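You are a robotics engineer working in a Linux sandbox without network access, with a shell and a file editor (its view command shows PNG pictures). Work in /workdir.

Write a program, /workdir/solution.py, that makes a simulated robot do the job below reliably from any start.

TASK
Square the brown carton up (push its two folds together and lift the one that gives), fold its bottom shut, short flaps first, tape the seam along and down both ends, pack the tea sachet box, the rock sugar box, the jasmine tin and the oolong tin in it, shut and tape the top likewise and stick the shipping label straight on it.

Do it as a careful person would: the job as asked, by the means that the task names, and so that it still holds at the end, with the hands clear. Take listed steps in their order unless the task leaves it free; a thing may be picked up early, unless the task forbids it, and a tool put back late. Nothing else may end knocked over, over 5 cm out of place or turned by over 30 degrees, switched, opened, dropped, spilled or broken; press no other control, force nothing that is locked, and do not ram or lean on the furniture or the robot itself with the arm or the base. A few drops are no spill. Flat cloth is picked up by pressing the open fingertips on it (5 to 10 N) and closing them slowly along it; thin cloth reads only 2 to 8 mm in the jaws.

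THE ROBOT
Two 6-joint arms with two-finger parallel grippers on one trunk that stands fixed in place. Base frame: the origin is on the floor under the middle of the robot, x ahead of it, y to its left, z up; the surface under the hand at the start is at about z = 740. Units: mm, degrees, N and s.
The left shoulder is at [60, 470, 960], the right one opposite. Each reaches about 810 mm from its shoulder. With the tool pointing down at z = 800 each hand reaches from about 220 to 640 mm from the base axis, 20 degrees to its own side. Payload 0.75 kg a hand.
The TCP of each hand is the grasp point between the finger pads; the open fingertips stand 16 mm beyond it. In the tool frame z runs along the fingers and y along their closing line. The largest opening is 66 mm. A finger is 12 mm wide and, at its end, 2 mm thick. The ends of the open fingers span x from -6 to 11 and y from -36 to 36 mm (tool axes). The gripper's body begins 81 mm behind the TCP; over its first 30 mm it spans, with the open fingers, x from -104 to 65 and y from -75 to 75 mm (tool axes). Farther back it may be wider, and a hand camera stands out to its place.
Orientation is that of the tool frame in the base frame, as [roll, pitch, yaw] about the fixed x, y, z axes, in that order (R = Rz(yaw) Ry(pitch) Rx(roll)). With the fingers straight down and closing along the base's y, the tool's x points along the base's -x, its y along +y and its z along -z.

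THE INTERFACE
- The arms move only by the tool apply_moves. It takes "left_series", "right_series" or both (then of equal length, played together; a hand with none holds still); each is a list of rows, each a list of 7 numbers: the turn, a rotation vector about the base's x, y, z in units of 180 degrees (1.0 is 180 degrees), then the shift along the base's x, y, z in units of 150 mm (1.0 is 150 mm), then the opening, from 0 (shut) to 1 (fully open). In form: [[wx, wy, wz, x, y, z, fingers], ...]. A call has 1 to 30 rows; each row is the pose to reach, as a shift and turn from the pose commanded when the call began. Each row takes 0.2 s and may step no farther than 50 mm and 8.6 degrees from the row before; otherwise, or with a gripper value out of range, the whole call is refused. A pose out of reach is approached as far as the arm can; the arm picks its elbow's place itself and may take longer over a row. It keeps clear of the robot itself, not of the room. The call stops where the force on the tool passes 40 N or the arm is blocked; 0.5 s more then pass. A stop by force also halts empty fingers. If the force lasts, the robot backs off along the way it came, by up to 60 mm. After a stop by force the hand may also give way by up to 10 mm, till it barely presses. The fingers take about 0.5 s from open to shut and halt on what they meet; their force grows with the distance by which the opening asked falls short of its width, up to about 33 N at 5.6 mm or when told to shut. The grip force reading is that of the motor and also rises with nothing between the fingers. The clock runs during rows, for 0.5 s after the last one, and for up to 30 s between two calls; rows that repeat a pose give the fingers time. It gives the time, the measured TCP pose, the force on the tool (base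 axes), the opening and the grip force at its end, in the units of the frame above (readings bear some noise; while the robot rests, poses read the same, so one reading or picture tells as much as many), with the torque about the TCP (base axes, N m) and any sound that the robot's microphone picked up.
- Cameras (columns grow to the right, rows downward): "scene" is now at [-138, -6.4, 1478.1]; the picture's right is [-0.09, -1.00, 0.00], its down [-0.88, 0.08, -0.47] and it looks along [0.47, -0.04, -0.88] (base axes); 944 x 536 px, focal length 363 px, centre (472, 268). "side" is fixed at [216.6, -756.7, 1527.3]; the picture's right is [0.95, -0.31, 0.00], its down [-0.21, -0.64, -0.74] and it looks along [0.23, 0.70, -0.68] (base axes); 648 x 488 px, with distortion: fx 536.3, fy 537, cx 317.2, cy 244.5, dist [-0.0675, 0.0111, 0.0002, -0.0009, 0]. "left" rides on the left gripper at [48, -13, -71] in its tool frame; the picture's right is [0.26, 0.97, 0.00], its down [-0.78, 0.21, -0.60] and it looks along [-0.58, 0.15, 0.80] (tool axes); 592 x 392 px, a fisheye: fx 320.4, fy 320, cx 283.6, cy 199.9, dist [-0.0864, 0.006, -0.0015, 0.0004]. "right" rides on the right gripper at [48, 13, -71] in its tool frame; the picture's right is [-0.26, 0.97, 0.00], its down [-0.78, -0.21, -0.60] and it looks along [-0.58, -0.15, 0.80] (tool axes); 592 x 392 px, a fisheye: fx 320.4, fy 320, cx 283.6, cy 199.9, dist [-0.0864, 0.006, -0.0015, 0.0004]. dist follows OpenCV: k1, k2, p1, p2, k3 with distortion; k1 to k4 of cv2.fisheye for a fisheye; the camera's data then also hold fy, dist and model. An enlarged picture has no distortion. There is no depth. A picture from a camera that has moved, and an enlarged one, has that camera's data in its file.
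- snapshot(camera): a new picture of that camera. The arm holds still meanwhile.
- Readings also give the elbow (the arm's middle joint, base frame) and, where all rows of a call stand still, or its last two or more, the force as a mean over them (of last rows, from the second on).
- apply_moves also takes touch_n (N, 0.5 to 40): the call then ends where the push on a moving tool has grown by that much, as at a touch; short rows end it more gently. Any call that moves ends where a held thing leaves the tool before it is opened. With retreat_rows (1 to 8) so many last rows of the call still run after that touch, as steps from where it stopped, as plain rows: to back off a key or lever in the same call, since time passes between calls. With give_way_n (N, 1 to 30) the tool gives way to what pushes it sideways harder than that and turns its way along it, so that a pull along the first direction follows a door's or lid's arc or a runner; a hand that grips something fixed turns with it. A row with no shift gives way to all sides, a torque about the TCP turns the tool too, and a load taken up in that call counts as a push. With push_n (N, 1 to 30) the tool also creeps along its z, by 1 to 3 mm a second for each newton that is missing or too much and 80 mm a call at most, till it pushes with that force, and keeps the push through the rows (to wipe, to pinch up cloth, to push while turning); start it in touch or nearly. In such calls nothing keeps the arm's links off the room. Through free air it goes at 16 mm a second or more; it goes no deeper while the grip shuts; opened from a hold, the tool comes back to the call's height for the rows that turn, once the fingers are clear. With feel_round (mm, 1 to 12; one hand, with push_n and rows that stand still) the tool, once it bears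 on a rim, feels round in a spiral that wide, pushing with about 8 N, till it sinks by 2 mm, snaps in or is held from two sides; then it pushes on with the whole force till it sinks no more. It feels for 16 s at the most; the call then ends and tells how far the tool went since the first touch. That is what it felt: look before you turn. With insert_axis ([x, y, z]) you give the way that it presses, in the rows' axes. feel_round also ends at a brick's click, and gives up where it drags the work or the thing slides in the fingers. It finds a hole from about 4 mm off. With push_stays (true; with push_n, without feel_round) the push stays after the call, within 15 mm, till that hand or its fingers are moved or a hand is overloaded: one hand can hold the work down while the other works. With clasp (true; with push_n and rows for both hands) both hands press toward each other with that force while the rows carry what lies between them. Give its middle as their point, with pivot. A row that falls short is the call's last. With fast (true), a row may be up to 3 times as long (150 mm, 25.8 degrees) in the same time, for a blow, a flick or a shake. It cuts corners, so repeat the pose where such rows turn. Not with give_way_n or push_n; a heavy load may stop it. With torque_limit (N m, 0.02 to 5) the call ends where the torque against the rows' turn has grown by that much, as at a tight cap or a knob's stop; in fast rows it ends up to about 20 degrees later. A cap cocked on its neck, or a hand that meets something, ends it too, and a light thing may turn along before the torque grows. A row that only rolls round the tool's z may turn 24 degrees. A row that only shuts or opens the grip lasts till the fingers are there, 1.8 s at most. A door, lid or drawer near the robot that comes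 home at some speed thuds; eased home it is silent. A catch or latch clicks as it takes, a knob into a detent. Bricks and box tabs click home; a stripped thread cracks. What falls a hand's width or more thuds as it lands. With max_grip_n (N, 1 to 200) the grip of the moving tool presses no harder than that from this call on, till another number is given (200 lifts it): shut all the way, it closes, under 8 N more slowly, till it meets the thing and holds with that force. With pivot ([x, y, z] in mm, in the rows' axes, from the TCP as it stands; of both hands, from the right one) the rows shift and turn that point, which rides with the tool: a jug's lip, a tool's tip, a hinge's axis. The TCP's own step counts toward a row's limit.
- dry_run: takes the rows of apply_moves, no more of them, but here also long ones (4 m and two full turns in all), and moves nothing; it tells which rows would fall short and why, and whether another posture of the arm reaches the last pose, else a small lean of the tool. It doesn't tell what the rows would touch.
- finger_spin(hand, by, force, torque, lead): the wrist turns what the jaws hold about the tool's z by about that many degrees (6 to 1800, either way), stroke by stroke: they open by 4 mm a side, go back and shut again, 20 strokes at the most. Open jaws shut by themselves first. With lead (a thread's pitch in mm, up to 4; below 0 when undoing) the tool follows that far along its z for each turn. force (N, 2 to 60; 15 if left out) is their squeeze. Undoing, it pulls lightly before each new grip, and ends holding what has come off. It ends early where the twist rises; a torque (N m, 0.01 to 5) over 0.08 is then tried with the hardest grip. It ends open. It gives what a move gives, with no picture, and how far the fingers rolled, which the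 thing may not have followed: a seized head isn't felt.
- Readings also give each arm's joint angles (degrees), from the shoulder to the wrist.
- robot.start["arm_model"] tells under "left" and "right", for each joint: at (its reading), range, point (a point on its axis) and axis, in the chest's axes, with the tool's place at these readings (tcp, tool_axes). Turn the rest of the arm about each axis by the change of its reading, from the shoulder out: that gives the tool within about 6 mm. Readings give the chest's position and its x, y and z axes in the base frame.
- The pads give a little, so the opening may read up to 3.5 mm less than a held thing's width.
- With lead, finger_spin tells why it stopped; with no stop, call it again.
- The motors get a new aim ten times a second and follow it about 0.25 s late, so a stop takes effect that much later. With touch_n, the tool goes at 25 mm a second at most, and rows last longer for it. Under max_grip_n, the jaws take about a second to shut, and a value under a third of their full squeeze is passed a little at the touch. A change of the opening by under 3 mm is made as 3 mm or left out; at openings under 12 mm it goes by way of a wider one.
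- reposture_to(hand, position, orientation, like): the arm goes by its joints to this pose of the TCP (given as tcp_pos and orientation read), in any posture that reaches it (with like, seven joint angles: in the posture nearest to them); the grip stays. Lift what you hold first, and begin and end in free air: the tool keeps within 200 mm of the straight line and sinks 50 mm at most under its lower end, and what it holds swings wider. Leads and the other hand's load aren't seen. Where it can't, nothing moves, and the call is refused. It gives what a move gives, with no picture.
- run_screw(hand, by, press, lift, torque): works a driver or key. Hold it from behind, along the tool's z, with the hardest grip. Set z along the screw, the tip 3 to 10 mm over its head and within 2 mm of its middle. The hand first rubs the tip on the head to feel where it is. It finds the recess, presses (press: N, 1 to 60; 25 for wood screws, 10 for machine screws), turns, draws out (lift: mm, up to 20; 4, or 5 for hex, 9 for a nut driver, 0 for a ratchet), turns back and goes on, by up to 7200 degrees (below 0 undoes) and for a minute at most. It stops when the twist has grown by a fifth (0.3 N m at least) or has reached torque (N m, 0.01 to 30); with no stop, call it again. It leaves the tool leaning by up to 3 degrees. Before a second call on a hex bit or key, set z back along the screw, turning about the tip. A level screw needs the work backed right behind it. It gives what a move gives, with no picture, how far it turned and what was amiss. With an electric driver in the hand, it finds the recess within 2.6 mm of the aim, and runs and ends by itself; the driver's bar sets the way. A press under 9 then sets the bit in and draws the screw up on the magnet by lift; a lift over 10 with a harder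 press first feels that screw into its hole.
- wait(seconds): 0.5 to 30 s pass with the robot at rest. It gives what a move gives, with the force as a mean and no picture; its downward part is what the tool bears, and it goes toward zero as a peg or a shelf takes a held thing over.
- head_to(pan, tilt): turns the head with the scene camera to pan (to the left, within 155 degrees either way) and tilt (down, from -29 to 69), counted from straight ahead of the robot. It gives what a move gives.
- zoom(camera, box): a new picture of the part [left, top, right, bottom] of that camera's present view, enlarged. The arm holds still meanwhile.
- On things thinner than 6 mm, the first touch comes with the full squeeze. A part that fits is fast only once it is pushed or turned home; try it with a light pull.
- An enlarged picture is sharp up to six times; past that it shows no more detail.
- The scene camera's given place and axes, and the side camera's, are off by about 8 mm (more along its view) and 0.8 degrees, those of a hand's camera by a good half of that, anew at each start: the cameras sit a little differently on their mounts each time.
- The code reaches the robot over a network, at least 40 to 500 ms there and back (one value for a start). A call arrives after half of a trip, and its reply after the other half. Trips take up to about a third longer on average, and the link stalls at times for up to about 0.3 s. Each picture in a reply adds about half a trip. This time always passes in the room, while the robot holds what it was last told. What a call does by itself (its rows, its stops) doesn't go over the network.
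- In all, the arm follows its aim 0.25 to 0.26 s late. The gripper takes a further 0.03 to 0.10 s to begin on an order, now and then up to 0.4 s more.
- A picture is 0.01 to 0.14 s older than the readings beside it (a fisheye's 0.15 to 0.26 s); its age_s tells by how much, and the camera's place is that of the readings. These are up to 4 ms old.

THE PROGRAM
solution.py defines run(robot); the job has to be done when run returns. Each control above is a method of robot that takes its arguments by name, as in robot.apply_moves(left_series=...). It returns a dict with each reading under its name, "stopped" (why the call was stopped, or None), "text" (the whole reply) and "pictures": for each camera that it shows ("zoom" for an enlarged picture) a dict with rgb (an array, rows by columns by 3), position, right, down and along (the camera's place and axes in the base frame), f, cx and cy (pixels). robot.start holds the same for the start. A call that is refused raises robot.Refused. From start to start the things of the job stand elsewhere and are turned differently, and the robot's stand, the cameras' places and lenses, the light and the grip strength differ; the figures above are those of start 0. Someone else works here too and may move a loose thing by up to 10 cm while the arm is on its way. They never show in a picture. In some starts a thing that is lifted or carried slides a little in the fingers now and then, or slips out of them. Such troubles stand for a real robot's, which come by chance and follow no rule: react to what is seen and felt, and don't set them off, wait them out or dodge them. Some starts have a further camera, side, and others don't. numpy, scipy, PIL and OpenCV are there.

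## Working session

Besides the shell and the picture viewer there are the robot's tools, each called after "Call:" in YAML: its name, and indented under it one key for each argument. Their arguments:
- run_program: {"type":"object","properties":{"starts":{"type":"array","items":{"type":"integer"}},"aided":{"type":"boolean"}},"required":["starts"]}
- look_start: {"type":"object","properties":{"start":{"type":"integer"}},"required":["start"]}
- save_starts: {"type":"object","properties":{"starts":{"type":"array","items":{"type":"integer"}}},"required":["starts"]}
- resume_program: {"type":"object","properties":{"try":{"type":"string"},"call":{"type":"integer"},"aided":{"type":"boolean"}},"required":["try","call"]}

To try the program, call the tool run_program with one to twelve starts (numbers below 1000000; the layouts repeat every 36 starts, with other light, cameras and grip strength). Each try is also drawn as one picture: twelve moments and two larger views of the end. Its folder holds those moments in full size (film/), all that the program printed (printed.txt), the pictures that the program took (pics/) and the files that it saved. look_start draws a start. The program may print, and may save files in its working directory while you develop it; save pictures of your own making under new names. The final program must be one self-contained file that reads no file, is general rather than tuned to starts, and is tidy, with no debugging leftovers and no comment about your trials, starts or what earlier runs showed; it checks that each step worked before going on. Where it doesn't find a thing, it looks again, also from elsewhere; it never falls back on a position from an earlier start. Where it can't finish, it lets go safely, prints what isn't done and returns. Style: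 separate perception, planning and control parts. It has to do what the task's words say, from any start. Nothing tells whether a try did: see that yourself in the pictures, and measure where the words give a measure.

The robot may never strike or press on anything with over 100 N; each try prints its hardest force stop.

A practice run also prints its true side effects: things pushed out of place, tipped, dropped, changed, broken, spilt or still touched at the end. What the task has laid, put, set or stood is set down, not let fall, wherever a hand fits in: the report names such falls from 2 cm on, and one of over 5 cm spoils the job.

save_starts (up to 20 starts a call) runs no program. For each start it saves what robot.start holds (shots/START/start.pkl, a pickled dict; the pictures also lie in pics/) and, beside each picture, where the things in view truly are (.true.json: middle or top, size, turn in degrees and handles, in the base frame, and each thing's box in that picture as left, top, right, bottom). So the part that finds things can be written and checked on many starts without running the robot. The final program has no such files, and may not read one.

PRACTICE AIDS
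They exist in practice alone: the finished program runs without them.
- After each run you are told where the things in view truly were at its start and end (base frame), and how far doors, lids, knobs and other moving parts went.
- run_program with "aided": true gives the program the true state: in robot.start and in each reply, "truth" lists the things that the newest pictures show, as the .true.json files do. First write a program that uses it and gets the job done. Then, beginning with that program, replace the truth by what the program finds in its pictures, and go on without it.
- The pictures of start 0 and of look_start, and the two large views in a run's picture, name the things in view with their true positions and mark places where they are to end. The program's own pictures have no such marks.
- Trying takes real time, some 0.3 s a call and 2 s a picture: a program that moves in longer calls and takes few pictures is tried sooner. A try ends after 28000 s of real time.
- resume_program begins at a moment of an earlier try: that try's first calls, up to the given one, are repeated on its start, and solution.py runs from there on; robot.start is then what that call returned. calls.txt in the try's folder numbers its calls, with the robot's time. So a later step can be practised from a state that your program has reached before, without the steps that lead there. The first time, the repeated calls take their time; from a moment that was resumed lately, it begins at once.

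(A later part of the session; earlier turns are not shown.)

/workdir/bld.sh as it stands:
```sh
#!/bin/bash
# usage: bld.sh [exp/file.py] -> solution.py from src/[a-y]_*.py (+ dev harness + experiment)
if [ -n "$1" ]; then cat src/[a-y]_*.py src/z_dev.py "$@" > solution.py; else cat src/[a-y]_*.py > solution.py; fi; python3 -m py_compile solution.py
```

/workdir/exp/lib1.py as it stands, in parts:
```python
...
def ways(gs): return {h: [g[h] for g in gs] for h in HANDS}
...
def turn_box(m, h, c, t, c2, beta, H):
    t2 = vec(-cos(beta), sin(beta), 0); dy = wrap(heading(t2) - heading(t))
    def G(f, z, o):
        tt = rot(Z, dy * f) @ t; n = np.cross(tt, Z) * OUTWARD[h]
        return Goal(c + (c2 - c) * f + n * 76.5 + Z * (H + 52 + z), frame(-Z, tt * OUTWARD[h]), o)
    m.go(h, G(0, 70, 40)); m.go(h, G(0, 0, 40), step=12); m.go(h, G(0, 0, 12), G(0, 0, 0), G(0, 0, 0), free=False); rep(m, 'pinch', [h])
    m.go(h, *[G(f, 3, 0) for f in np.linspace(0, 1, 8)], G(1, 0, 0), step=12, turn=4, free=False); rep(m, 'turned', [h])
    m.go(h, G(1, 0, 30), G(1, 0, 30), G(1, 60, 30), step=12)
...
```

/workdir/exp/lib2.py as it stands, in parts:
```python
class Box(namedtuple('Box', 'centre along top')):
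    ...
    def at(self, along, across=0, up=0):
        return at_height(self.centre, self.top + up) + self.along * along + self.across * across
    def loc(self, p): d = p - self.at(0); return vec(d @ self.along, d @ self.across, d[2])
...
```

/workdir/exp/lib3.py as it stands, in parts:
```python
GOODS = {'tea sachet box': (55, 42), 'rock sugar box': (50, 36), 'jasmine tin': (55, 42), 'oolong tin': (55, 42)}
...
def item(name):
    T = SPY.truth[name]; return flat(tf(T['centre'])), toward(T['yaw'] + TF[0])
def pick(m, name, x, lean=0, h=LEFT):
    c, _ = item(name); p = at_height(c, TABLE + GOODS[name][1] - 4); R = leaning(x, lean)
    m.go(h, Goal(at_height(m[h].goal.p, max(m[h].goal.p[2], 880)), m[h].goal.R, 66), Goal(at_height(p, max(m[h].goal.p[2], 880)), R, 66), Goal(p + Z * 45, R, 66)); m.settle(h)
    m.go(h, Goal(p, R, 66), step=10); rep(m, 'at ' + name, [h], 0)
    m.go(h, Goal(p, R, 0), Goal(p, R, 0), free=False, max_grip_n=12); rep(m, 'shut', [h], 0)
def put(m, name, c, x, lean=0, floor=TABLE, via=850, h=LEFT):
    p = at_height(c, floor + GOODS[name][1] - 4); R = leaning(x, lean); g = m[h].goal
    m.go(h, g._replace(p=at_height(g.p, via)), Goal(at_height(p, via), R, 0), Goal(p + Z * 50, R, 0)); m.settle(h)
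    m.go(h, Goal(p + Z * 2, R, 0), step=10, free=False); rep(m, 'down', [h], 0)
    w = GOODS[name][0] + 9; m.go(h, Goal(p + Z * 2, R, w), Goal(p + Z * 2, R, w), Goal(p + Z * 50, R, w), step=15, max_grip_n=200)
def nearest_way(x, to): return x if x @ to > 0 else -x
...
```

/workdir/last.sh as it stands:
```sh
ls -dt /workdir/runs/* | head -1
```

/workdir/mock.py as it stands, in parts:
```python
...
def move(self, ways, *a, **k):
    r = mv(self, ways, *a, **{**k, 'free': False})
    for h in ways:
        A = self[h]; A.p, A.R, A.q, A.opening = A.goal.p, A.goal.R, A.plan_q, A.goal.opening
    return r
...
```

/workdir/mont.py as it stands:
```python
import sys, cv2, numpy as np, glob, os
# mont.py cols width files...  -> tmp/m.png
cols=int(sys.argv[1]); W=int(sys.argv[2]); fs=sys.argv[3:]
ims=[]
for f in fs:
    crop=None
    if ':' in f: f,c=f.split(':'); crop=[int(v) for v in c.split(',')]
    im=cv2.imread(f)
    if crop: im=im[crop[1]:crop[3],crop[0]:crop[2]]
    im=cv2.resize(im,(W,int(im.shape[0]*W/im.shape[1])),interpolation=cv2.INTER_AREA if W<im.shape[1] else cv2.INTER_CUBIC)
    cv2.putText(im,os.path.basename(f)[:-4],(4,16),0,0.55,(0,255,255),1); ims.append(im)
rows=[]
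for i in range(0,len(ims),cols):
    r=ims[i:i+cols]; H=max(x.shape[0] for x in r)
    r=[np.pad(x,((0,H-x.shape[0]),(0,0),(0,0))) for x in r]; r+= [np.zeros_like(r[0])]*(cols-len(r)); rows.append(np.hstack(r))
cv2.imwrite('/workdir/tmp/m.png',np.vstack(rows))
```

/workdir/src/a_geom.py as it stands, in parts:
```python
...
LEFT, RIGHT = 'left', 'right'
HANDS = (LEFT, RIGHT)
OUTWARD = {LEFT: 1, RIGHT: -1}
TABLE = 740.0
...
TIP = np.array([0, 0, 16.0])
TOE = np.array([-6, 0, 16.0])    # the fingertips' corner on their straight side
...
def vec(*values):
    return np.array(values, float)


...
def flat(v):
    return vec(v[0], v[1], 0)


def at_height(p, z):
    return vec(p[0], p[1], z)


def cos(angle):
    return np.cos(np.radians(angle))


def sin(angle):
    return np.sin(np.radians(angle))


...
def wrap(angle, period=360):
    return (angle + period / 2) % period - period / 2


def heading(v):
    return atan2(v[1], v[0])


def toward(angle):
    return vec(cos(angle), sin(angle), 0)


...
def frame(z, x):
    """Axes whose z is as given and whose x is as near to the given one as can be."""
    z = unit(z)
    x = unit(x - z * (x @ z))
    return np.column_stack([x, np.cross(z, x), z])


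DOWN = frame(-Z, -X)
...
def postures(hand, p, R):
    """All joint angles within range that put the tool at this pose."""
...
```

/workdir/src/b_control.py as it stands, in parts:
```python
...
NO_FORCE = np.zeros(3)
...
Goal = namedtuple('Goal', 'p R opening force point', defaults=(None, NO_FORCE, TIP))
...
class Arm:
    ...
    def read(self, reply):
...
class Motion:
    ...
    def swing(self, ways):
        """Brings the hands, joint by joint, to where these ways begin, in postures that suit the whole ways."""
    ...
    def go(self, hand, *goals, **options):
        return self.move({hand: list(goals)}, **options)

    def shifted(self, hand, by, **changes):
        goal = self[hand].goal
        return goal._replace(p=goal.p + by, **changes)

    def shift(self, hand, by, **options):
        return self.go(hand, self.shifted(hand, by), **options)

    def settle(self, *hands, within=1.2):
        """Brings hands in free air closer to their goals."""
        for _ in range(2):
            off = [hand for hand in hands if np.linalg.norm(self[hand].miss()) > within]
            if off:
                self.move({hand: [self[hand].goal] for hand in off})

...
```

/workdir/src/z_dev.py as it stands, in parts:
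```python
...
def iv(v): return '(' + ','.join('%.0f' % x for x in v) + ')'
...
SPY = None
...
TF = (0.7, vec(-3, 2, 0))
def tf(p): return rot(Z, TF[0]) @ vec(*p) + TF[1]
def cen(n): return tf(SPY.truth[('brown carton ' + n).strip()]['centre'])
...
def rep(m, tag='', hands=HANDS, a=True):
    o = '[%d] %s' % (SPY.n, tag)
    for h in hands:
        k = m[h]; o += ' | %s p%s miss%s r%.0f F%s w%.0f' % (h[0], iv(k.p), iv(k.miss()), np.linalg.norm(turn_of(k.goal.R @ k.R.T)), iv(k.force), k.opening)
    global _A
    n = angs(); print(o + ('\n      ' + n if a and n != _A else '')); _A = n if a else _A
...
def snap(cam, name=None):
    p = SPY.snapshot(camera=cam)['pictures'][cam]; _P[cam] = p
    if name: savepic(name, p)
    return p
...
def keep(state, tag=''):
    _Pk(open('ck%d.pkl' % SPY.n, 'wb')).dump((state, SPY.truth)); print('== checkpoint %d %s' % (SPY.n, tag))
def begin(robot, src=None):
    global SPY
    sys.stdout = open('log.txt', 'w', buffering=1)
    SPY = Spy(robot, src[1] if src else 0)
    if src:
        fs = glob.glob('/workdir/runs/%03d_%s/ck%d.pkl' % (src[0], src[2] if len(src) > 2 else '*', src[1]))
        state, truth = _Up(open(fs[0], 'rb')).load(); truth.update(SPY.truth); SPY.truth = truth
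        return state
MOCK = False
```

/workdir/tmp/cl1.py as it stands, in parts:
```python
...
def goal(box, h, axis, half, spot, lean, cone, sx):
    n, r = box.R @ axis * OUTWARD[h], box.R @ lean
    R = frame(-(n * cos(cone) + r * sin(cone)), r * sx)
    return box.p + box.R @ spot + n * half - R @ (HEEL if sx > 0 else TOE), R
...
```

```bash
cd /workdir; d=$(./last.sh); cat $d/log.txt | cut -c1-220; python3 mont.py 2 800 $d/a0.png:150,50,800,400 $d/a1.png:150,50,800,400 $d/a2.png:150,50,800,400 $d/a3.png:150,50,800,400
```

```text
[260] at tea sachet box | l p(396,194,778) miss(1,-1,0) r0 F(1,0,1) w66
[261] shut | l p(396,192,777) miss(0,0,1) r0 F(-1,0,1) w54
[265] down | l p(300,531,781) miss(0,-1,-1) r1 F(-2,1,9) w54
{'name': 'tea sachet box', 'centre': [312.0, 526.0, 761.0], 'size': [110.0, 55.0, 42.0], 'yaw': 180.0, 'tilt': 0, 'foot_top_z': [740.0, 782.0]}
[270] at rock sugar box | l p(466,337,772) miss(1,1,-0) r0 F(-0,-0,1) w64
[271] shut | l p(466,341,771) miss(1,-2,1) r1 F(-1,-0,1) w52
[275] down | l p(560,399,776) miss(-0,1,-2) r0 F(-1,1,-0) w50
{'name': 'rock sugar box', 'centre': [572.0, 390.0, 758.0], 'size': [95.0, 50.0, 36.0], 'yaw': 178.0, 'tilt': 0, 'foot_top_z': [740.0, 776.0]}
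[281] at jasmine tin | l p(380,343,778) miss(1,1,-0) r0 F(0,-0,1) w66
[282] shut | l p(381,344,777) miss(0,-1,1) r1 F(-3,0,1) w55
[286] down | l p(441,521,782) miss(-1,-1,-2) r0 F(1,0,1) w54
{'name': 'jasmine tin', 'centre': [453.0, 514.0, 761.0], 'size': [55.0, 55.0, 42.0], 'yaw': 179.0, 'tilt': 0, 'foot_top_z': [740.0, 782.0]}
== checkpoint 290 
[293] pre | l p(341,168,980) miss(-1,-2,0) r0 F(-0,0,2) w60 | r p(351,-215,982) miss(0,2,-2) r0 F(2,-0,1) w60
      BBF:90 BW:92 FBF:90 LBF:94 LTF:0 LW:88 RBF:90 RTF:0 RW:88 (271,-31,866) y-89 t90
[296] low | l p(341,126,829) miss(-1,0,1) r0 F(-1,1,1) w60 | r p(352,-173,829) miss(-3,0,1) r1 F(2,1,-4) w60
      BBF:90 BTF:0 BW:92 LBF:94 LTF:0 LW:88 RBF:90 RTF:0 RW:88 (271,-31,866) y-89 t90
[297] clasp | l p(342,106,829) miss(-1,0,1) r0 F(-3,17,2) w61 | r p(350,-153,830) miss(-2,0,-0) r0 F(-2,-16,4) w60
      BTF:1 BW:92 FTF:3 LBF:94 LTF:0 LW:88 RBF:90 RTF:0 RW:88 (273,-28,866) y-89 t90
[299] carry 0 | l p(341,106,899) miss(1,0,2) r0 F(2,11,-5) w60 | r p(348,-154,901) miss(1,1,-1) r1 F(2,-14,-3) w60
      BTF:1 BW:92 FTF:3 LBF:94 LTF:0 LW:88 RBF:90 RTF:0 RW:88 (266,-29,878) y-89 t50
[300] carry 5 | l p(340,106,898) miss(1,0,2) r1 F(2,12,-3) w60 | r p(347,-153,901) miss(2,0,-0) r1 F(0,-13,-2) w60
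      BTF:1 BW:92 FTF:3 LBF:93 LTF:1 LW:88 RBF:90 RTF:0 RW:88 (310,-29,822) y-89 t1
[302] carry 10 | l p(341,106,899) miss(0,0,1) r0 F(1,12,-3) w60 | r p(346,-153,901) miss(3,-0,-0) r1 F(2,-11,-3) w60
      BBF:90 BTF:1 BW:92 FBF:90 LBF:92 LTF:2 LW:88 RBF:90 RTF:1 RW:88 (381,-28,822) y-90 t50
[303] carry 15 | l p(342,106,830) miss(-1,0,-0) r0 F(-3,16,5) w60 | r p(346,-153,830) miss(2,0,-0) r0 F(-2,-16,2) w60
      BBF:90 BTF:1 BW:92 FBF:90 LBF:91 LTF:2 LW:88 RBF:90 RTF:1 RW:88 (424,-28,793) y-90 t90
[304] let go | l p(340,130,830) miss(0,1,0) r0 F(2,-2,-3) w60 | r p(348,-178,832) miss(2,-0,-2) r0 F(2,1,-3) w60
      BBF:90 BTF:1 BW:92 FBF:90 LBF:91 LTF:2 LW:88 RBF:90 RTF:1 RW:88 (424,-27,792) y-90 t90
[309] end | l p(330,329,1023) miss(0,1,-3) r0 F(2,-1,-2) w60 | r p(332,-329,1022) miss(-2,-1,-2) r0 F(1,-0,-2) w60
      BTF:1 BW:92 FTF:3 LBF:91 LTF:2 LW:88 RBF:90 RTF:1 RW:88 (424,-27,792) y-90 t90
== checkpoint 309 
```

View /workdir/tmp/m.png

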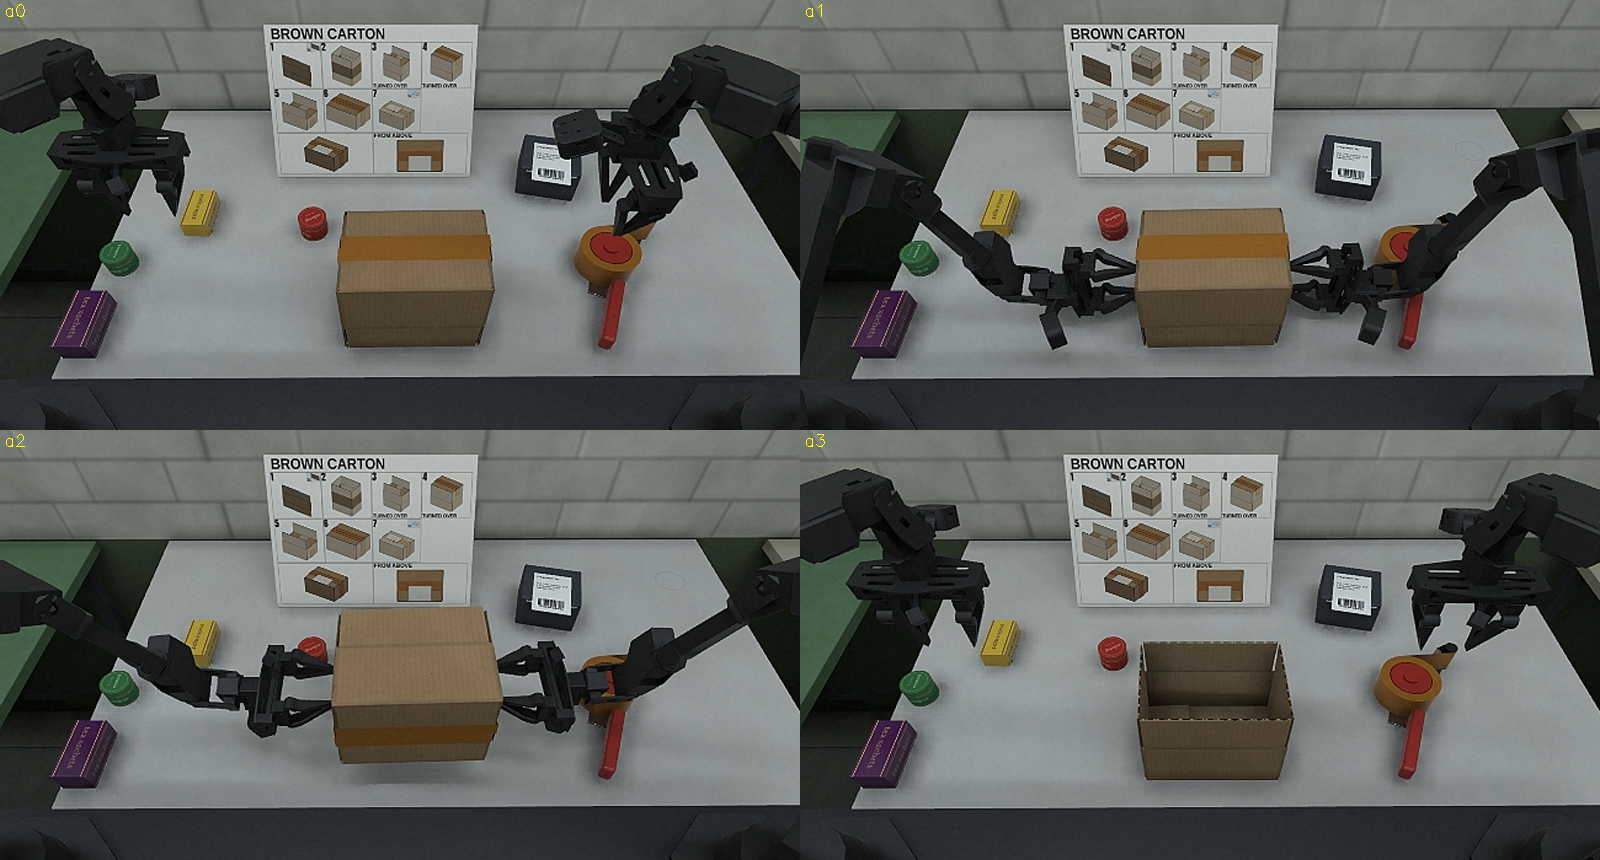

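```bash
cd /workdir
cat >> exp/lib3.py <<'E'
def up_box():
    l, r = cen('left wall'), cen('right wall'); t = toward(SPY.truth['brown carton']['yaw'] + TF[0]); t = t if t[1] > 0 else -t
    c = cen(''); n = np.cross(t, Z); o = cen('back wall') - c
    return Box(flat(c) + n * 76.75 * np.sign(o @ n), t, 844)
def splay_goals(b, out, z, F=0):
    gs = {}
    for h in HANDS:
        o = b.across * OUTWARD[h]; R = frame(-Z, -o)
        gs[h] = Goal(b.at(15 * OUTWARD[h], out * OUTWARD[h], z) - R @ TOE, R, 66, NO_FORCE, TOE)
    return gs
E
cat > exp/i2.py <<'E'
def run(robot):
    m = begin(robot, (70, 309)); snap('scene')
    b = up_box(); print(b)
    turn_box(m, RIGHT, b.centre, b.along, vec(335, 0, 0), 40, 844)
    m.shift(RIGHT, -Y * 150 + Z * 30); snap('scene'); b = up_box() if not MOCK else Box(vec(335, 0, 0), toward(140), 844); print(b)
    def G(*a): return splay_goals(b, *a)
    m.move(ways([G(110, 130), G(60, 105)])); m.move(ways([G(60, 55)]), step=12); rep(m, 'in')
    for th in (35, 60, 80, 100):
        m.move(ways([G(75 + 55 * sin(th), 55 * cos(th))]), step=8, free=False); rep(m, 'splay %d' % th)
    m.move(ways([G(122, 10), G(100, 50), G(95, 110)]), step=12); rep(m, 'up', ())
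    m.move({h: [Goal(vec(330, 330 * OUTWARD[h], 1020), DOWN, 60)] for h in HANDS}); snap('scene', 'a0'); rep(m, 'end'); keep(m)
E
./bld.sh exp/lib1.py exp/lib2.py exp/lib3.py exp/i2.py && OMP_NUM_THREADS=1 python3 mock.py 31 -v 2>&1 | tail -12
```

```text
                                   ~~~~~~~~^^^
  File "solution.py", line 862, in run
    m.move({h: [Goal(vec(330, 330 * OUTWARD[h], 1020), DOWN, 60)] for h in HANDS}); snap('scene', 'a0'); rep(m, 'end'); keep(m)
    ~~~~~~^^^^^^^^^^^^^^^^^^^^^^^^^^^^^^^^^^^^^^^^^^^^^^^^^^^^^^^^^^^^^^^^^^^^^^^^
  File "/workdir/mock.py", line 33, in move
    r = mv(self, ways, *a, **{**k, 'free': False})
  File "solution.py", line 300, in move
    plans = {hand: self[hand].plan(goals) for hand, goals in self.cut(ways, step, turn).items()}
                   ~~~~~~~~~~~~~~~^^^^^^^
  File "solution.py", line 246, in plan
    raise Unreachable(f'the {self.hand} arm cannot reach {np.round(goal.p)}')
<run_path>.Unreachable: the right arm cannot reach [291. -88. 972.]
```

```bash
cd /workdir; sed -i 's/m.move({h: \[Goal(vec(330, 330/m.swing({h: [Goal(vec(330, 330/' exp/i2.py; ./bld.sh exp/lib1.py exp/lib2.py exp/lib3.py exp/i2.py && OMP_NUM_THREADS=1 python3 mock.py 31 -v 2>&1 | tail -12
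```

```text
  mock pinch ('l', array([ 28., -10., 108.,   0.,  82.,  27.])) ('r', array([ 65.,  31.,  76.,   0.,  73., -26.]))
  mock turned ('l', array([ 28., -10., 108.,   0.,  82.,  27.])) ('r', array([ 61.,  27.,  84.,   0.,  69., -79.]))
Box(centre=array([335.,   0.,   0.]), along=array([-0.8,  0.6,  0. ]), top=844)
  mock in ('l', array([ 55.,  35.,  66.,  -0.,  79., 105.])) ('r', array([  59.,   29.,   76.,    0.,   75., -171.]))
  mock splay 35 ('l', array([49., 33., 71., -0., 76., 99.])) ('r', array([  60.,   21.,   91.,    0.,   68., -170.]))
  mock splay 60 ('l', array([48., 34., 74., -0., 73., 98.])) ('r', array([  60.,   20.,   97.,    0.,   63., -170.]))
  mock splay 80 ('l', array([47., 35., 76., -0., 70., 97.])) ('r', array([  60.,   21.,  100.,    0.,   60., -170.]))
  mock splay 100 ('l', array([47., 36., 77., -0., 67., 97.])) ('r', array([  60.,   22.,  101.,    0.,   57., -170.]))
  mock up ('l', array([ 51.,  31.,  62.,  -0.,  87., 101.])) ('r', array([  60.,   20.,   80.,    0.,   80., -170.]))
  mock end ('l', array([ 27., -10., 109.,   0.,  81.,  27.])) ('r', array([ 27., -10., 109.,  -0.,  81.,  27.]))
== checkpoint 328 
mock ok: calls 19 rows 173
```

Call:
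resume_program:
  try: "070_start31"
  call: 309
  aided: true

```text
start 31: the program ran to its end; ended at 659 s after 19 calls; force stops 0; side effects: none; picture: runs/071_start31/film.png
truly, at the start (base frame, mm): brown carton middle [386.0, -51.0, 742.0], turned -97.0 degrees; tea sachet box middle [402.0, 186.0, 761.0], turned 145.0 degrees; brown carton inside top [342.0, -46.0, 818.0], turned -97.0 degrees; rock sugar box middle [474.0, 331.0, 758.0], turned 97.0 degrees; jasmine tin middle [388.0, 337.0, 761.0], turned 116.0 degrees; oolong tin middle [539.0, 159.0, 761.0], turned 124.0 degrees; shipping label middle [653.0, -323.0, 815.0], turned -103.0 degrees; brown carton back bottom flap middle [280.0, -189.0, 751.0], turned to 0.0 degrees (shut 90.0, open 0.0); brown carton back wall middle [368.0, -200.0, 751.0], turned to 178.0 degrees (shut 90.0, open 0.0); brown carton front bottom flap middle [298.0, -40.0, 742.0], turned to 0.0 degrees (shut 90.0, open 0.0); brown carton left bottom flap middle [306.0, -6.0, 748.0], turned to 0.0 degrees (shut 90.0, open 0.0); brown carton left wall middle [390.0, -16.0, 748.0], turned to 2.0 degrees (shut 90.0, open 0.0); brown carton back top flap middle [456.0, -211.0, 751.0], turned to 0.0 degrees (shut 90.0, open 0.0); brown carton front top flap middle [474.0, -62.0, 742.0], turned to 0.0 degrees (shut 90.0, open 0.0); brown carton left top flap middle [475.0, -26.0, 748.0], turned to 0.0 degrees (shut 90.0, open 0.0); red tape gun middle [429.0, -392.0, 769.0], turned -9.0 degrees
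truly, at the end (base frame, mm): brown carton middle [392.0, 50.0, 792.0], turned -42.0 degrees; tea sachet box middle [312.0, 526.0, 761.0], turned 180.0 degrees; brown carton inside top [340.0, -7.0, 748.0], turned -42.0 degrees; rock sugar box middle [573.0, 390.0, 758.0], turned 178.0 degrees; jasmine tin middle [453.0, 513.0, 761.0], turned 179.0 degrees; oolong tin middle [539.0, 159.0, 761.0], turned 124.0 degrees; shipping label middle [653.0, -323.0, 815.0], turned -103.0 degrees; red tape gun middle [410.0, -392.0, 769.0], turned -23.0 degrees; brown carton back top flap middle [273.0, -88.0, 868.0], turned to -48.5 degrees (shut 90.0, open 0.0); brown carton front top flap middle [411.0, 70.0, 869.0], turned to -47.5 degrees (shut 90.0, open 0.0); brown carton right top flap middle [424.0, -83.0, 877.0], turned to 1.1 degrees (shut 90.0, open 0.0); brown carton left top flap middle [260.0, 65.0, 877.0], turned to 1.4 degrees (shut 90.0, open 0.0); brown carton back wall middle [292.0, -67.0, 792.0], turned to 91.7 degrees (shut 90.0, open 0.0); brown carton right wall middle [425.0, -84.0, 792.0], turned to 88.3 degrees (shut 90.0, open 0.0); brown carton left wall middle [259.0, 66.0, 792.0], turned to 88.3 degrees (shut 90.0, open 0.0); brown carton right bottom flap middle [396.0, -59.0, 746.0], turned to 90.0 degrees (shut 90.0, open 0.0)
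truly, parts that move: brown carton back bottom flap turns from 90 (shut) to 0 (open) degrees: 0 at the start, 0 to 90.3 on the way, 90.1 at the end; brown carton back wall turns from 90 (shut) to 0 (open) degrees: 178 at the start, 91.7 to 178 on the way, 91.7 at the end; brown carton front bottom flap turns from 90 (shut) to 0 (open) degrees: 0 at the start, 0 to 90.4 on the way, 90.3 at the end; brown carton left bottom flap turns from 90 (shut) to 0 (open) degrees: 0 at the start, 0 to 94.1 on the way, 91.4 at the end; brown carton left wall turns from 90 (shut) to 0 (open) degrees: 2 at the start, 2 to 88.3 on the way, 88.3 at the end; brown carton back top flap turns from 90 (shut) to 0 (open) degrees: 0 at the start, -96.5 to 0.4 on the way, -48.5 at the end; brown carton front top flap turns from 90 (shut) to 0 (open) degrees: 0 at the start, -95.4 to 5 on the way, -47.5 at the end; brown carton left top flap turns from 90 (shut) to 0 (open) degrees: 0 at the start, 0 to 2.4 on the way, 1.4 at the end
```

```bash
cd /workdir; d=$(./last.sh); cat $d/log.txt | cut -c1-220; python3 mont.py 1 1000 $d/a0.png:150,50,800,400
```

```text
Box(centre=array([344.6, -20.4,   0. ]), along=array([ 0.,  1., -0.]), top=844)
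[313] pinch | r p(268,-20,895) miss(-0,-0,1) r0 F(-1,-2,2) w2
      BBF:90 BTF:0 BW:92 FTF:4 LBF:91 LTF:1 LW:88 RBF:90 RTF:1 RW:88 (425,-29,792) y-91 t90
[314] turned | r p(287,-59,895) miss(-2,1,1) r0 F(0,0,1) w2
      BBF:90 BTF:-0 BW:92 FTF:4 LBF:91 LTF:1 LW:88 RBF:90 RTF:1 RW:88 (393,50,793) y-41 t90
Box(centre=array([339.7,  -1.7,   0. ]), along=array([-0.8,  0.6, -0. ]), top=844)
[319] in | l p(361,49,914) miss(2,-0,1) r0 F(1,-1,2) w64 | r p(318,-52,914) miss(-1,-0,1) r1 F(-1,1,2) w64
      BBF:90 BTF:0 BW:92 FBF:90 FTF:4 LTF:1 LW:88 RTF:1 RW:88 (393,50,792) y-41 t90
[320] splay 35 | l p(384,74,909) miss(10,11,-4) r1 F(-0,-12,1) w66 | r p(288,-84,908) miss(-3,-4,-3) r1 F(7,11,-1) w64
      BBF:90 BTF:-20 BW:92 FBF:90 FTF:-21 LTF:1 LW:88 RTF:1 RW:88 (390,48,792) y-42 t90
[321] splay 60 | l p(396,88,893) miss(8,10,-5) r1 F(-3,-5,6) w66 | r p(280,-96,898) miss(-5,-5,-11) r2 F(6,7,4) w64
      BBF:90 BTF:-40 BW:92 FBF:90 FTF:-48 LTF:1 LW:88 RTF:1 RW:88 (390,48,792) y-42 t90
[322] splay 80 | l p(403,96,875) miss(5,7,-6) r1 F(-3,-3,7) w66 | r p(273,-104,876) miss(-2,-2,-6) r1 F(1,0,8) w64
      BBF:90 BTF:-71 BW:92 FBF:90 FTF:-72 LTF:1 LW:88 RTF:1 RW:88 (390,48,792) y-42 t90
[323] splay 100 | l p(407,98,857) miss(1,4,-7) r1 F(-1,-2,10) w66 | r p(271,-104,857) miss(0,-1,-7) r0 F(-2,-5,16) w64
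      BBF:90 BTF:-96 BW:92 FBF:90 FTF:-95 LTF:1 LW:88 RTF:1 RW:88 (391,49,792) y-42 t90
[324] up
      BBF:90 BTF:-48 BW:92 FBF:90 FTF:-48 LTF:1 LW:88 RTF:1 RW:88 (392,50,792) y-42 t90
[328] end | l p(331,330,1019) miss(-1,0,1) r0 F(3,-2,1) w60 | r p(328,-328,1021) miss(2,-2,-1) r0 F(3,2,0) w60
      BTF:-48 BW:92 FTF:-48 LTF:1 LW:88 RBF:90 RTF:1 RW:88 (392,50,792) y-42 t90
== checkpoint 328 
```

View /workdir/tmp/m.png

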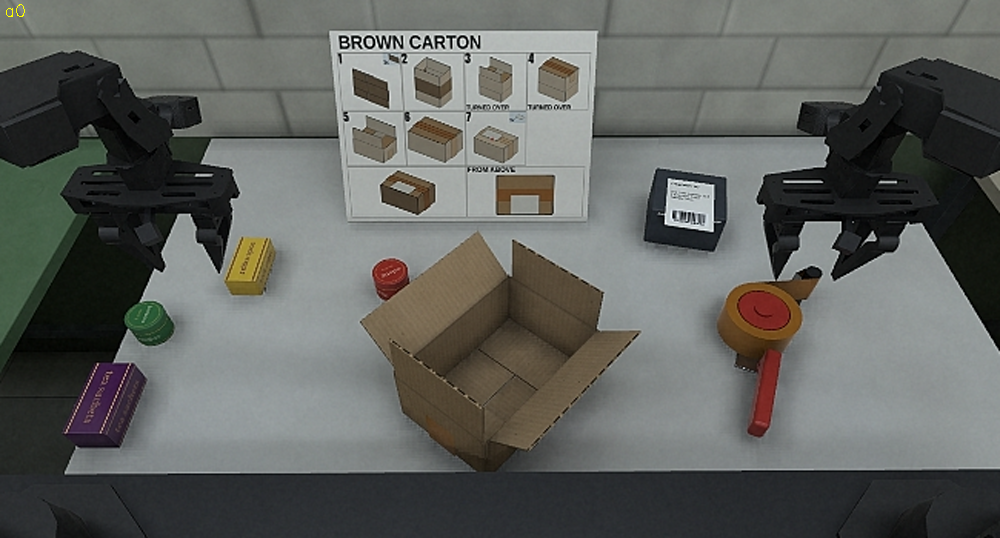

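```bash
cd /workdir; cat >> exp/lib3.py <<'E'
def jgo(m, h, *goals): return m.swing({h: list(goals)})
def shove(m, b, sign, frm, to):
    def G(s, z, lean):
        zt = -Z + b.along * sign * np.tan(np.radians(lean)) + b.across * np.tan(np.radians(8))
        R = frame(zt, -b.across); return Goal(at_height(b.at(s * sign), z) - R @ TIP, R, 6)
    m.go(LEFT, G(frm, 805, 0)); m.go(LEFT, G(frm, 768, 0), step=12); rep(m, 'behind', [LEFT], 0)
    m.go(LEFT, G(to, 768, 20), step=8, free=False); rep(m, 'shoved', [LEFT], 0)
    m.go(LEFT, G(to - 12, 772, 16), G(0, 810, 0), G(0, 950, 0))
def where(b):
    if not MOCK: print('   ', ' '.join('%s%s y%.0f t%d' % (n[:3], iv(b.loc(tf(SPY.truth[n]['centre']))), wrap(SPY.truth[n]['yaw'] - heading(b.along), 180), SPY.truth[n]['tilt']) for n in GOODS if n in SPY.fresh))
E
cat > exp/i3.py <<'E'
def run(robot):
    m = begin(robot, (71, 328)); snap('scene')
    for name, s, d, sx, lean in (('tea sachet box', -26, 0, -1, 6), ('rock sugar box', 26, 0, -1, 6), ('jasmine tin', -5, -31, -1, -6), ('oolong tin', 5, 31, 1, -6)):
        b = up_box(); x = nearest_way(item(name)[1], toward(190)) if 'box' in name else toward(200 if sx < 0 else 110)
        pick(m, name, x, lean); m.shift(LEFT, Z * 60)
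        put(m, name, b.at(s, d), b.across * sx, lean, 748, 972)
        if 'box' in name: shove(m, b, np.sign(s), -14, 48 if 'tea' in name else 53)
        else: m.shift(LEFT, Z * 130)
        m.go(LEFT, Goal(vec(330, 300, 980), m[LEFT].goal.R, 66)); snap('scene', 'a_' + name[:3]); rep(m, 'out', ()); where(up_box())
    keep(m)
E
./bld.sh exp/lib1.py exp/lib2.py exp/lib3.py exp/i3.py && OMP_NUM_THREADS=1 python3 mock.py 31 2>&1 | tail -5
```

```text
    plans = {hand: self[hand].plan(goals) for hand, goals in self.cut(ways, step, turn).items()}
                   ~~~~~~~~~~~~~~~^^^^^^^
  File "solution.py", line 246, in plan
    raise Unreachable(f'the {self.hand} arm cannot reach {np.round(goal.p)}')
<run_path>.Unreachable: the left arm cannot reach [357. -18. 972.]
```

```bash
cd /workdir; python3 - <<'E'
s=open('exp/lib3.py').read()
s=s.replace("def put(m, name, c, x, lean=0, floor=TABLE, via=850, h=LEFT):","def put(m, name, c, x, lean=0, floor=TABLE, via=850, h=LEFT, entry=None):")
s=s.replace("Goal(at_height(p, via), R, 0), Goal(p + Z * 50, R, 0)); m.settle(h)","Goal(at_height(p if entry is None else entry, via), R, 0), *([] if entry is None else [Goal(p + Z * 115, R, 0)])); m.settle(h); m.go(h, Goal(p + Z * 50, R, 0))")
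s=s.replace("G(0, 810, 0), G(0, 950, 0))","G(0, 810, 0), G(0, 860, 0), G(20 * sign, 935, 0))")
open('exp/lib3.py','w').write(s)
s=open('exp/i3.py').read()
s=s.replace("748, 972)","748, 965, entry=b.at(28, 25))").replace("m.shift(LEFT, Z * 130)","m.go(LEFT, m.shifted(LEFT, Z * 50), m[LEFT].goal._replace(p=b.at(25, 20, 100)))")
open('exp/i3.py','w').write(s)
E
./bld.sh exp/lib1.py exp/lib2.py exp/lib3.py exp/i3.py && OMP_NUM_THREADS=1 python3 mock.py 31 2>&1 | tail -5
```

```text
    plans = {hand: self[hand].plan(goals) for hand, goals in self.cut(ways, step, turn).items()}
                   ~~~~~~~~~~~~~~~^^^^^^^
  File "solution.py", line 246, in plan
    raise Unreachable(f'the {self.hand} arm cannot reach {np.round(goal.p)}')
<run_path>.Unreachable: the left arm cannot reach [525. 174. 980.]
```

```bash
cd /workdir; sed -i 's/m.go(LEFT, Goal(vec(330, 300, 980), m\[LEFT\].goal.R, 66))/m.go(LEFT, Goal(vec(330, 250, 970), m[LEFT].goal.R, 66), Goal(vec(330, 330, 920), m[LEFT].goal.R, 66))/' exp/i3.py; sed -i 's/pick(m, name, x, lean); m.shift(LEFT, Z \* 60)/pick(m, name, x, lean); m.shift(LEFT, Z * 60); m.go(LEFT, m[LEFT].goal._replace(p=vec(420, 300, 870)))/' exp/i3.py; ./bld.sh exp/lib1.py exp/lib2.py exp/lib3.py exp/i3.py && OMP_NUM_THREADS=1 python3 mock.py 31 2>&1 | tail -5
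```

```text
== checkpoint 384 
mock ok: calls 56 rows 381
```

Call:
resume_program:
  try: "071_start31"
  call: 328
  aided: true

```text
start 31: the program crashed; ended at 720 s after 35 calls; force stops 0; side effects: parcel sachets is still touched; parcel sugar is still touched; picture: runs/072_start31/film.png
truly, at the start (base frame, mm): brown carton middle [386.0, -51.0, 742.0], turned -97.0 degrees; tea sachet box middle [402.0, 186.0, 761.0], turned 145.0 degrees; brown carton inside top [342.0, -46.0, 818.0], turned -97.0 degrees; rock sugar box middle [474.0, 331.0, 758.0], turned 97.0 degrees; jasmine tin middle [388.0, 337.0, 761.0], turned 116.0 degrees; oolong tin middle [539.0, 159.0, 761.0], turned 124.0 degrees; shipping label middle [653.0, -323.0, 815.0], turned -103.0 degrees; brown carton back bottom flap middle [280.0, -189.0, 751.0], turned to 0.0 degrees (shut 90.0, open 0.0); brown carton back wall middle [368.0, -200.0, 751.0], turned to 178.0 degrees (shut 90.0, open 0.0); brown carton front bottom flap middle [298.0, -40.0, 742.0], turned to 0.0 degrees (shut 90.0, open 0.0); brown carton left bottom flap middle [306.0, -6.0, 748.0], turned to 0.0 degrees (shut 90.0, open 0.0); brown carton left wall middle [390.0, -16.0, 748.0], turned to 2.0 degrees (shut 90.0, open 0.0); brown carton back top flap middle [456.0, -211.0, 751.0], turned to 0.0 degrees (shut 90.0, open 0.0); brown carton front top flap middle [474.0, -62.0, 742.0], turned to 0.0 degrees (shut 90.0, open 0.0); brown carton left top flap middle [475.0, -26.0, 748.0], turned to 0.0 degrees (shut 90.0, open 0.0); red tape gun middle [429.0, -392.0, 769.0], turned -9.0 degrees
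truly, at the end (base frame, mm): brown carton middle [410.0, 33.0, 792.0], turned -41.0 degrees; tea sachet box middle [402.0, -60.0, 768.0], turned -128.0 degrees; brown carton inside top [360.0, -25.0, 748.0], turned -41.0 degrees; rock sugar box middle [341.0, -10.0, 764.0], turned -131.0 degrees; jasmine tin middle [453.0, 513.0, 761.0], turned 179.0 degrees; oolong tin middle [539.0, 159.0, 761.0], turned 124.0 degrees; shipping label middle [653.0, -323.0, 815.0], turned -103.0 degrees; brown carton back bottom flap middle [338.0, -56.0, 742.0], turned to 90.1 degrees (shut 90.0, open 0.0); brown carton front bottom flap middle [385.0, 5.0, 742.0], turned to 90.2 degrees (shut 90.0, open 0.0); brown carton right bottom flap middle [416.0, -75.0, 746.0], turned to 89.9 degrees (shut 90.0, open 0.0); brown carton back wall middle [313.0, -85.0, 792.0], turned to 91.7 degrees (shut 90.0, open 0.0); brown carton left bottom flap middle [307.0, 23.0, 746.0], turned to 89.9 degrees (shut 90.0, open 0.0); brown carton right wall middle [446.0, -100.0, 792.0], turned to 88.3 degrees (shut 90.0, open 0.0); brown carton left wall middle [277.0, 48.0, 792.0], turned to 88.3 degrees (shut 90.0, open 0.0); brown carton back top flap middle [294.0, -107.0, 868.0], turned to -48.4 degrees (shut 90.0, open 0.0); brown carton right top flap middle [445.0, -99.0, 877.0], turned to 1.1 degrees (shut 90.0, open 0.0)
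truly, parts that move: brown carton back bottom flap turns from 90 (shut) to 0 (open) degrees: 0 at the start, 0 to 90.2 on the way, 90.1 at the end; brown carton back wall turns from 90 (shut) to 0 (open) degrees: 178 at the start, 91.7 to 178 on the way, 91.7 at the end; brown carton front bottom flap turns from 90 (shut) to 0 (open) degrees: 0 at the start, 0 to 90.3 on the way, 90.2 at the end; brown carton left bottom flap turns from 90 (shut) to 0 (open) degrees: 0 at the start, 0 to 91.4 on the way, 89.9 at the end; brown carton left wall turns from 90 (shut) to 0 (open) degrees: 2 at the start, 2 to 88.3 on the way, 88.3 at the end; brown carton back top flap turns from 90 (shut) to 0 (open) degrees: 0 at the start, -96.5 to 0.3 on the way, -48.4 at the end; brown carton front top flap turns from 90 (shut) to 0 (open) degrees: 0 at the start, -95.4 to 4.1 on the way, -47.4 at the end; brown carton left top flap turns from 90 (shut) to 0 (open) degrees: 0 at the start, 0 to 1.4 on the way, 1.3 at the end
Traceback (most recent call last):
  File "solution.py", line 868, in run
    if 'box' in name: shove(m, b, np.sign(s), -14, 48 if 'tea' in name else 53)
                      ~~~~~^^^^^^^^^^^^^^^^^^^^^^^^^^^^^^^^^^^^^^^^^^^^^^^^^^^^
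  File "solution.py", line 858, in shove
    m.go(LEFT, G(to, 768, 20), step=8, free=False); rep(m, 'shoved', [LEFT], 0)
    ~~~~^^^^^^^^^^^^^^^^^^^^^^^^^^^^^^^^^^^^^^^^^^
  File "solution.py", line 379, in go
    return self.move({hand: list(goals)}, **options)
           ~~~~~~~~~^^^^^^^^^^^^^^^^^^^^^^^^^^^^^^^^
  File "solution.py", line 300, in move
    plans = {hand: self[hand].plan(goals) for hand, goals in self.cut(ways, step, turn).items()}
                   ~~~~~~~~~~~~~~~^^^^^^^
  File "solution.py", line 246, in plan
    raise Unreachable(f'the {self.hand} arm cannot reach {np.round(goal.p)}')
<run_path>.Unreachable: the left arm cannot reach [337.  -4. 783.]
```

```bash
cd /workdir; d=$(./last.sh); cat $d/log.txt | cut -c1-220; python3 mont.py 4 400 $(for n in tea roc jas ool; do echo $d/a_$n.png:360,180,580,380; done)
```

```text
[333] at tea sachet box | l p(303,532,778) miss(-1,0,-0) r1 F(1,-0,2) w66
[334] shut | l p(302,532,777) miss(1,-1,1) r1 F(-0,0,4) w54
[341] down | l p(357,-17,788) miss(0,-1,0) r0 F(0,-0,1) w54
[344] behind | l p(326,4,792) miss(-0,2,-8) r0 F(-2,3,10) w6
[345] shoved | l p(367,-29,775) miss(1,-1,8) r0 F(2,-4,-1) w6
[348] out
      BTF:-48 BW:92 FTF:-47 LBF:91 LTF:1 LW:88 RTF:1 RW:88 (410,33,792) y-41 t90
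    tea(-54,1,-76) y-88 t0 roc(111,453,-86) y38 t0 jas(282,467,-83) y39 t0 ool(-15,256,-83) y-16 t0
[352] at rock sugar box | l p(565,401,771) miss(0,-2,1) r1 F(1,-0,1) w66
[353] shut | l p(565,398,771) miss(0,1,1) r0 F(-1,1,-0) w52
[360] down | l p(336,-1,782) miss(1,-0,-0) r0 F(1,-1,1) w50
[363] behind | l p(365,-32,785) miss(2,3,-1) r1 F(-0,-0,3) w6[ WARN:0@0.058] global loadsave.cpp:275 findDecoder imread_('/workdir/runs/072_start31/a_roc.png'): can't open/read file: check file path/integrity
Traceback (most recent call last):
  File "/workdir/mont.py", line 9, in <module>
    if crop: im=im[crop[1]:crop[3],crop[0]:crop[2]]
                ~~^^^^^^^^^^^^^^^^^^^^^^^^^^^^^^^^^
TypeError: 'NoneType' object is not subscriptable
```

View /workdir/tmp/m.png

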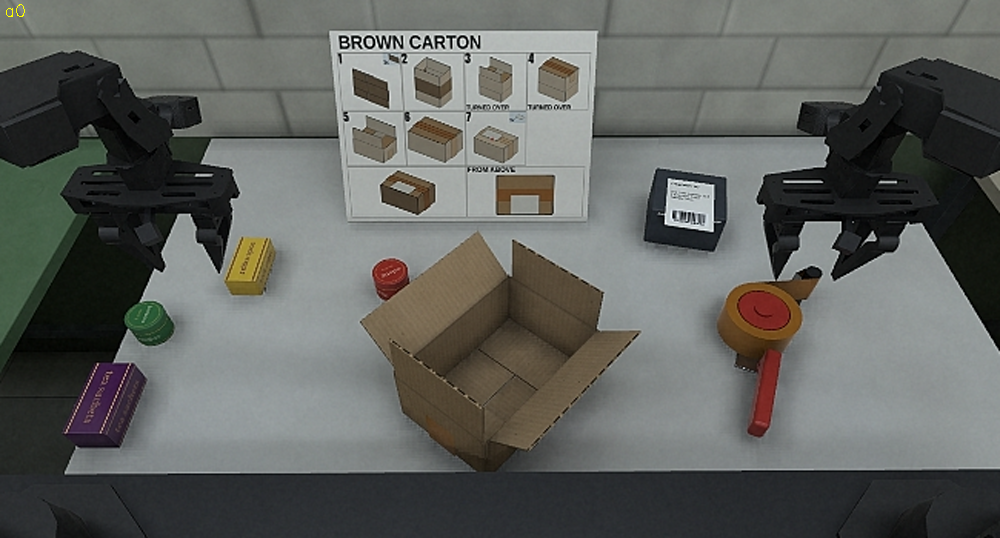

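```bash
cd /workdir; python3 - <<'E'
s=open('exp/lib3.py').read()
s=s[:s.index('def shove')]+'''def shove(m, b, sign, frm, to):
    def G(s, z, lean):
        zt = -Z + b.along * sign * np.tan(np.radians(lean)) + b.across * np.tan(np.radians(8))
        R = frame(zt, -b.across); return Goal(at_height(b.at(s * sign), z) - R @ TIP, R, 6)
    m.go(LEFT, G(frm, 808, 0)); m.go(LEFT, G(frm, 770, 0), step=12, free=False); rep(m, 'behind', [LEFT], 0)
    m.go(LEFT, G(0, 768, 15), G(to, 768, 22), step=8, free=False); rep(m, 'shoved', [LEFT], 0)
    m.go(LEFT, G(to - 12, 772, 16), G(0, 810, 0), G(0, 860, 0), G(20 * sign, 935, 0))
def hold_goal(b, r, o, th=48):
    out = -b.across * sin(th) + Z * cos(th)
    return Goal(b.at(-80, -77) + out * r, frame(-out, b.along), o)
'''+s[s.index('def where'):]
open('exp/lib3.py','w').write(s)
s=open('exp/i3.py').read()
s=s.replace("    for name, s, d","""    b = up_box(); m.swing({RIGHT: [hold_goal(b, 130, 50), hold_goal(b, 54, 50)]}); m.go(RIGHT, hold_goal(b, 54, 50), step=12)
    m.go(RIGHT, hold_goal(b, 54, 12), hold_goal(b, 54, 0), hold_goal(b, 54, 0), free=False); rep(m, 'pinch', [RIGHT])
    m.go(RIGHT, hold_goal(Box(vec(335, 35, 0), toward(140), 844), 54, 0), step=8, free=False); snap('scene'); rep(m, 'dragged', [RIGHT])
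    for name, s, d""").replace("-14, 48 if 'tea' in name else 53","-20, 48 if 'tea' in name else 53")
open('exp/i3.py','w').write(s)
E
./bld.sh exp/lib1.py exp/lib2.py exp/lib3.py exp/i3.py && OMP_NUM_THREADS=1 python3 mock.py 31 2>&1 | tail -5
```

```text
    ends = {hand: self.posture_for(hand, goals)[0] for hand, goals in ways.items()}
                  ~~~~~~~~~~~~~~~~^^^^^^^^^^^^^
  File "solution.py", line 351, in posture_for
    raise Unreachable(f'the {hand} arm cannot follow its way from {np.round(goals[0].p)}')
<run_path>.Unreachable: the right arm cannot follow its way from [ 283. -184.  931.]
```

```bash
cd /workdir; cat > tmp/x.py <<'E'
def run(robot):
    for c in (vec(340,0,0), vec(335,35,0)):
      b = Box(c, toward(140), 844)
      for s in (-80,-40):
       for th, sx in ((48,1),(48,-1),(35,1),(35,-1)):
        for r in (130, 54):
            out = -b.across * sin(th) + Z * cos(th)
            g = Goal(b.at(s, -77) + out * r, frame(-out, b.along*sx), 0); print(c[1], s, th, sx, r, iv(g.p - 200*g.R[:,2]), [iv(q) for q in postures(RIGHT, g.p, g.R)])
E
./bld.sh exp/lib1.py exp/lib2.py tmp/x.py && OMP_NUM_THREADS=1 python3 mock.py 31 2>&1 | head -18
```

```text
0.0 -80 48 1 130 (194,-298,1065) ['(52,-12,144,85,-1,6)']
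0.0 -80 48 1 54 (230,-255,1014) ['(52,6,136,6,-11,85)']
0.0 -80 48 -1 130 (194,-298,1065) ['(52,-12,144,-95,1,6)']
0.0 -80 48 -1 54 (230,-255,1014) ['(52,6,136,6,-11,-95)']
0.0 -80 35 1 130 (230,-255,1114) ['(52,-8,129,-2,25,93)']
0.0 -80 35 1 54 (258,-222,1052) ['(51,6,125,-3,13,94)']
0.0 -80 35 -1 130 (230,-255,1114) ['(52,-8,129,-2,25,-87)']
0.0 -80 35 -1 54 (258,-222,1052) ['(51,6,125,-3,13,-86)']
0.0 -40 48 1 130 (164,-273,1065) ['(62,-11,143,93,-9,5)']
0.0 -40 48 1 54 (200,-229,1014) ['(60,7,135,-143,12,-120)', '(60,7,135,37,-12,60)']
0.0 -40 48 -1 130 (164,-273,1065) ['(62,-11,143,-87,9,5)']
0.0 -40 48 -1 54 (200,-229,1014) ['(60,7,135,-143,12,60)', '(60,7,135,37,-12,-120)']
0.0 -40 35 1 130 (199,-230,1114) ['(60,-8,128,-13,26,110)', '(60,-8,128,167,-26,-70)']
0.0 -40 35 1 54 (228,-196,1052) ['(59,7,124,-20,15,116)', '(59,7,124,160,-15,-64)']
0.0 -40 35 -1 130 (199,-230,1114) ['(60,-8,128,-13,26,-70)', '(60,-8,128,167,-26,110)']
0.0 -40 35 -1 54 (228,-196,1052) ['(59,7,124,-20,15,-64)', '(59,7,124,160,-15,116)']
35.0 -80 48 1 130 (189,-263,1065) ['(58,-7,139,93,-6,2)']
35.0 -80 48 1 54 (225,-220,1014) ['(56,10,131,-150,10,-115)', '(56,10,131,30,-10,65)']
```

```bash
cd /workdir; python3 - <<'E'
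s=open('exp/lib3.py').read()
s=s.replace("    return Goal(b.at(-80, -77) + out * r, frame(-out, b.along), o)","    z = -out * cos(35) + b.along * sin(35)\n    return Goal(b.at(-85, -77) + out * 54 - z * (r - 54), frame(z, b.along), o)")
open('exp/lib3.py','w').write(s)
E
./bld.sh exp/lib1.py exp/lib2.py exp/lib3.py exp/i3.py && OMP_NUM_THREADS=1 python3 mock.py 31 -v 2>&1 | grep -v "^    \|^  File" | (head -3; tail -3)
```

```text
  mock pinch ('l', array([ 27.,  -9., 108.,   0.,  81.,  27.])) ('r', array([ 30.,  15., 129.,  90.,  47., -18.]))
  mock dragged ('l', array([ 27.,  -9., 108.,   0.,  81.,  27.])) ('r', array([ 35.,  18., 124.,  91.,  45., -15.]))
  mock at tea sachet box ('l', array([-16.,   8., 147.,   5.,  19., -19.])) ('r', array([ 35.,  18., 124.,  91.,  45., -15.]))
```

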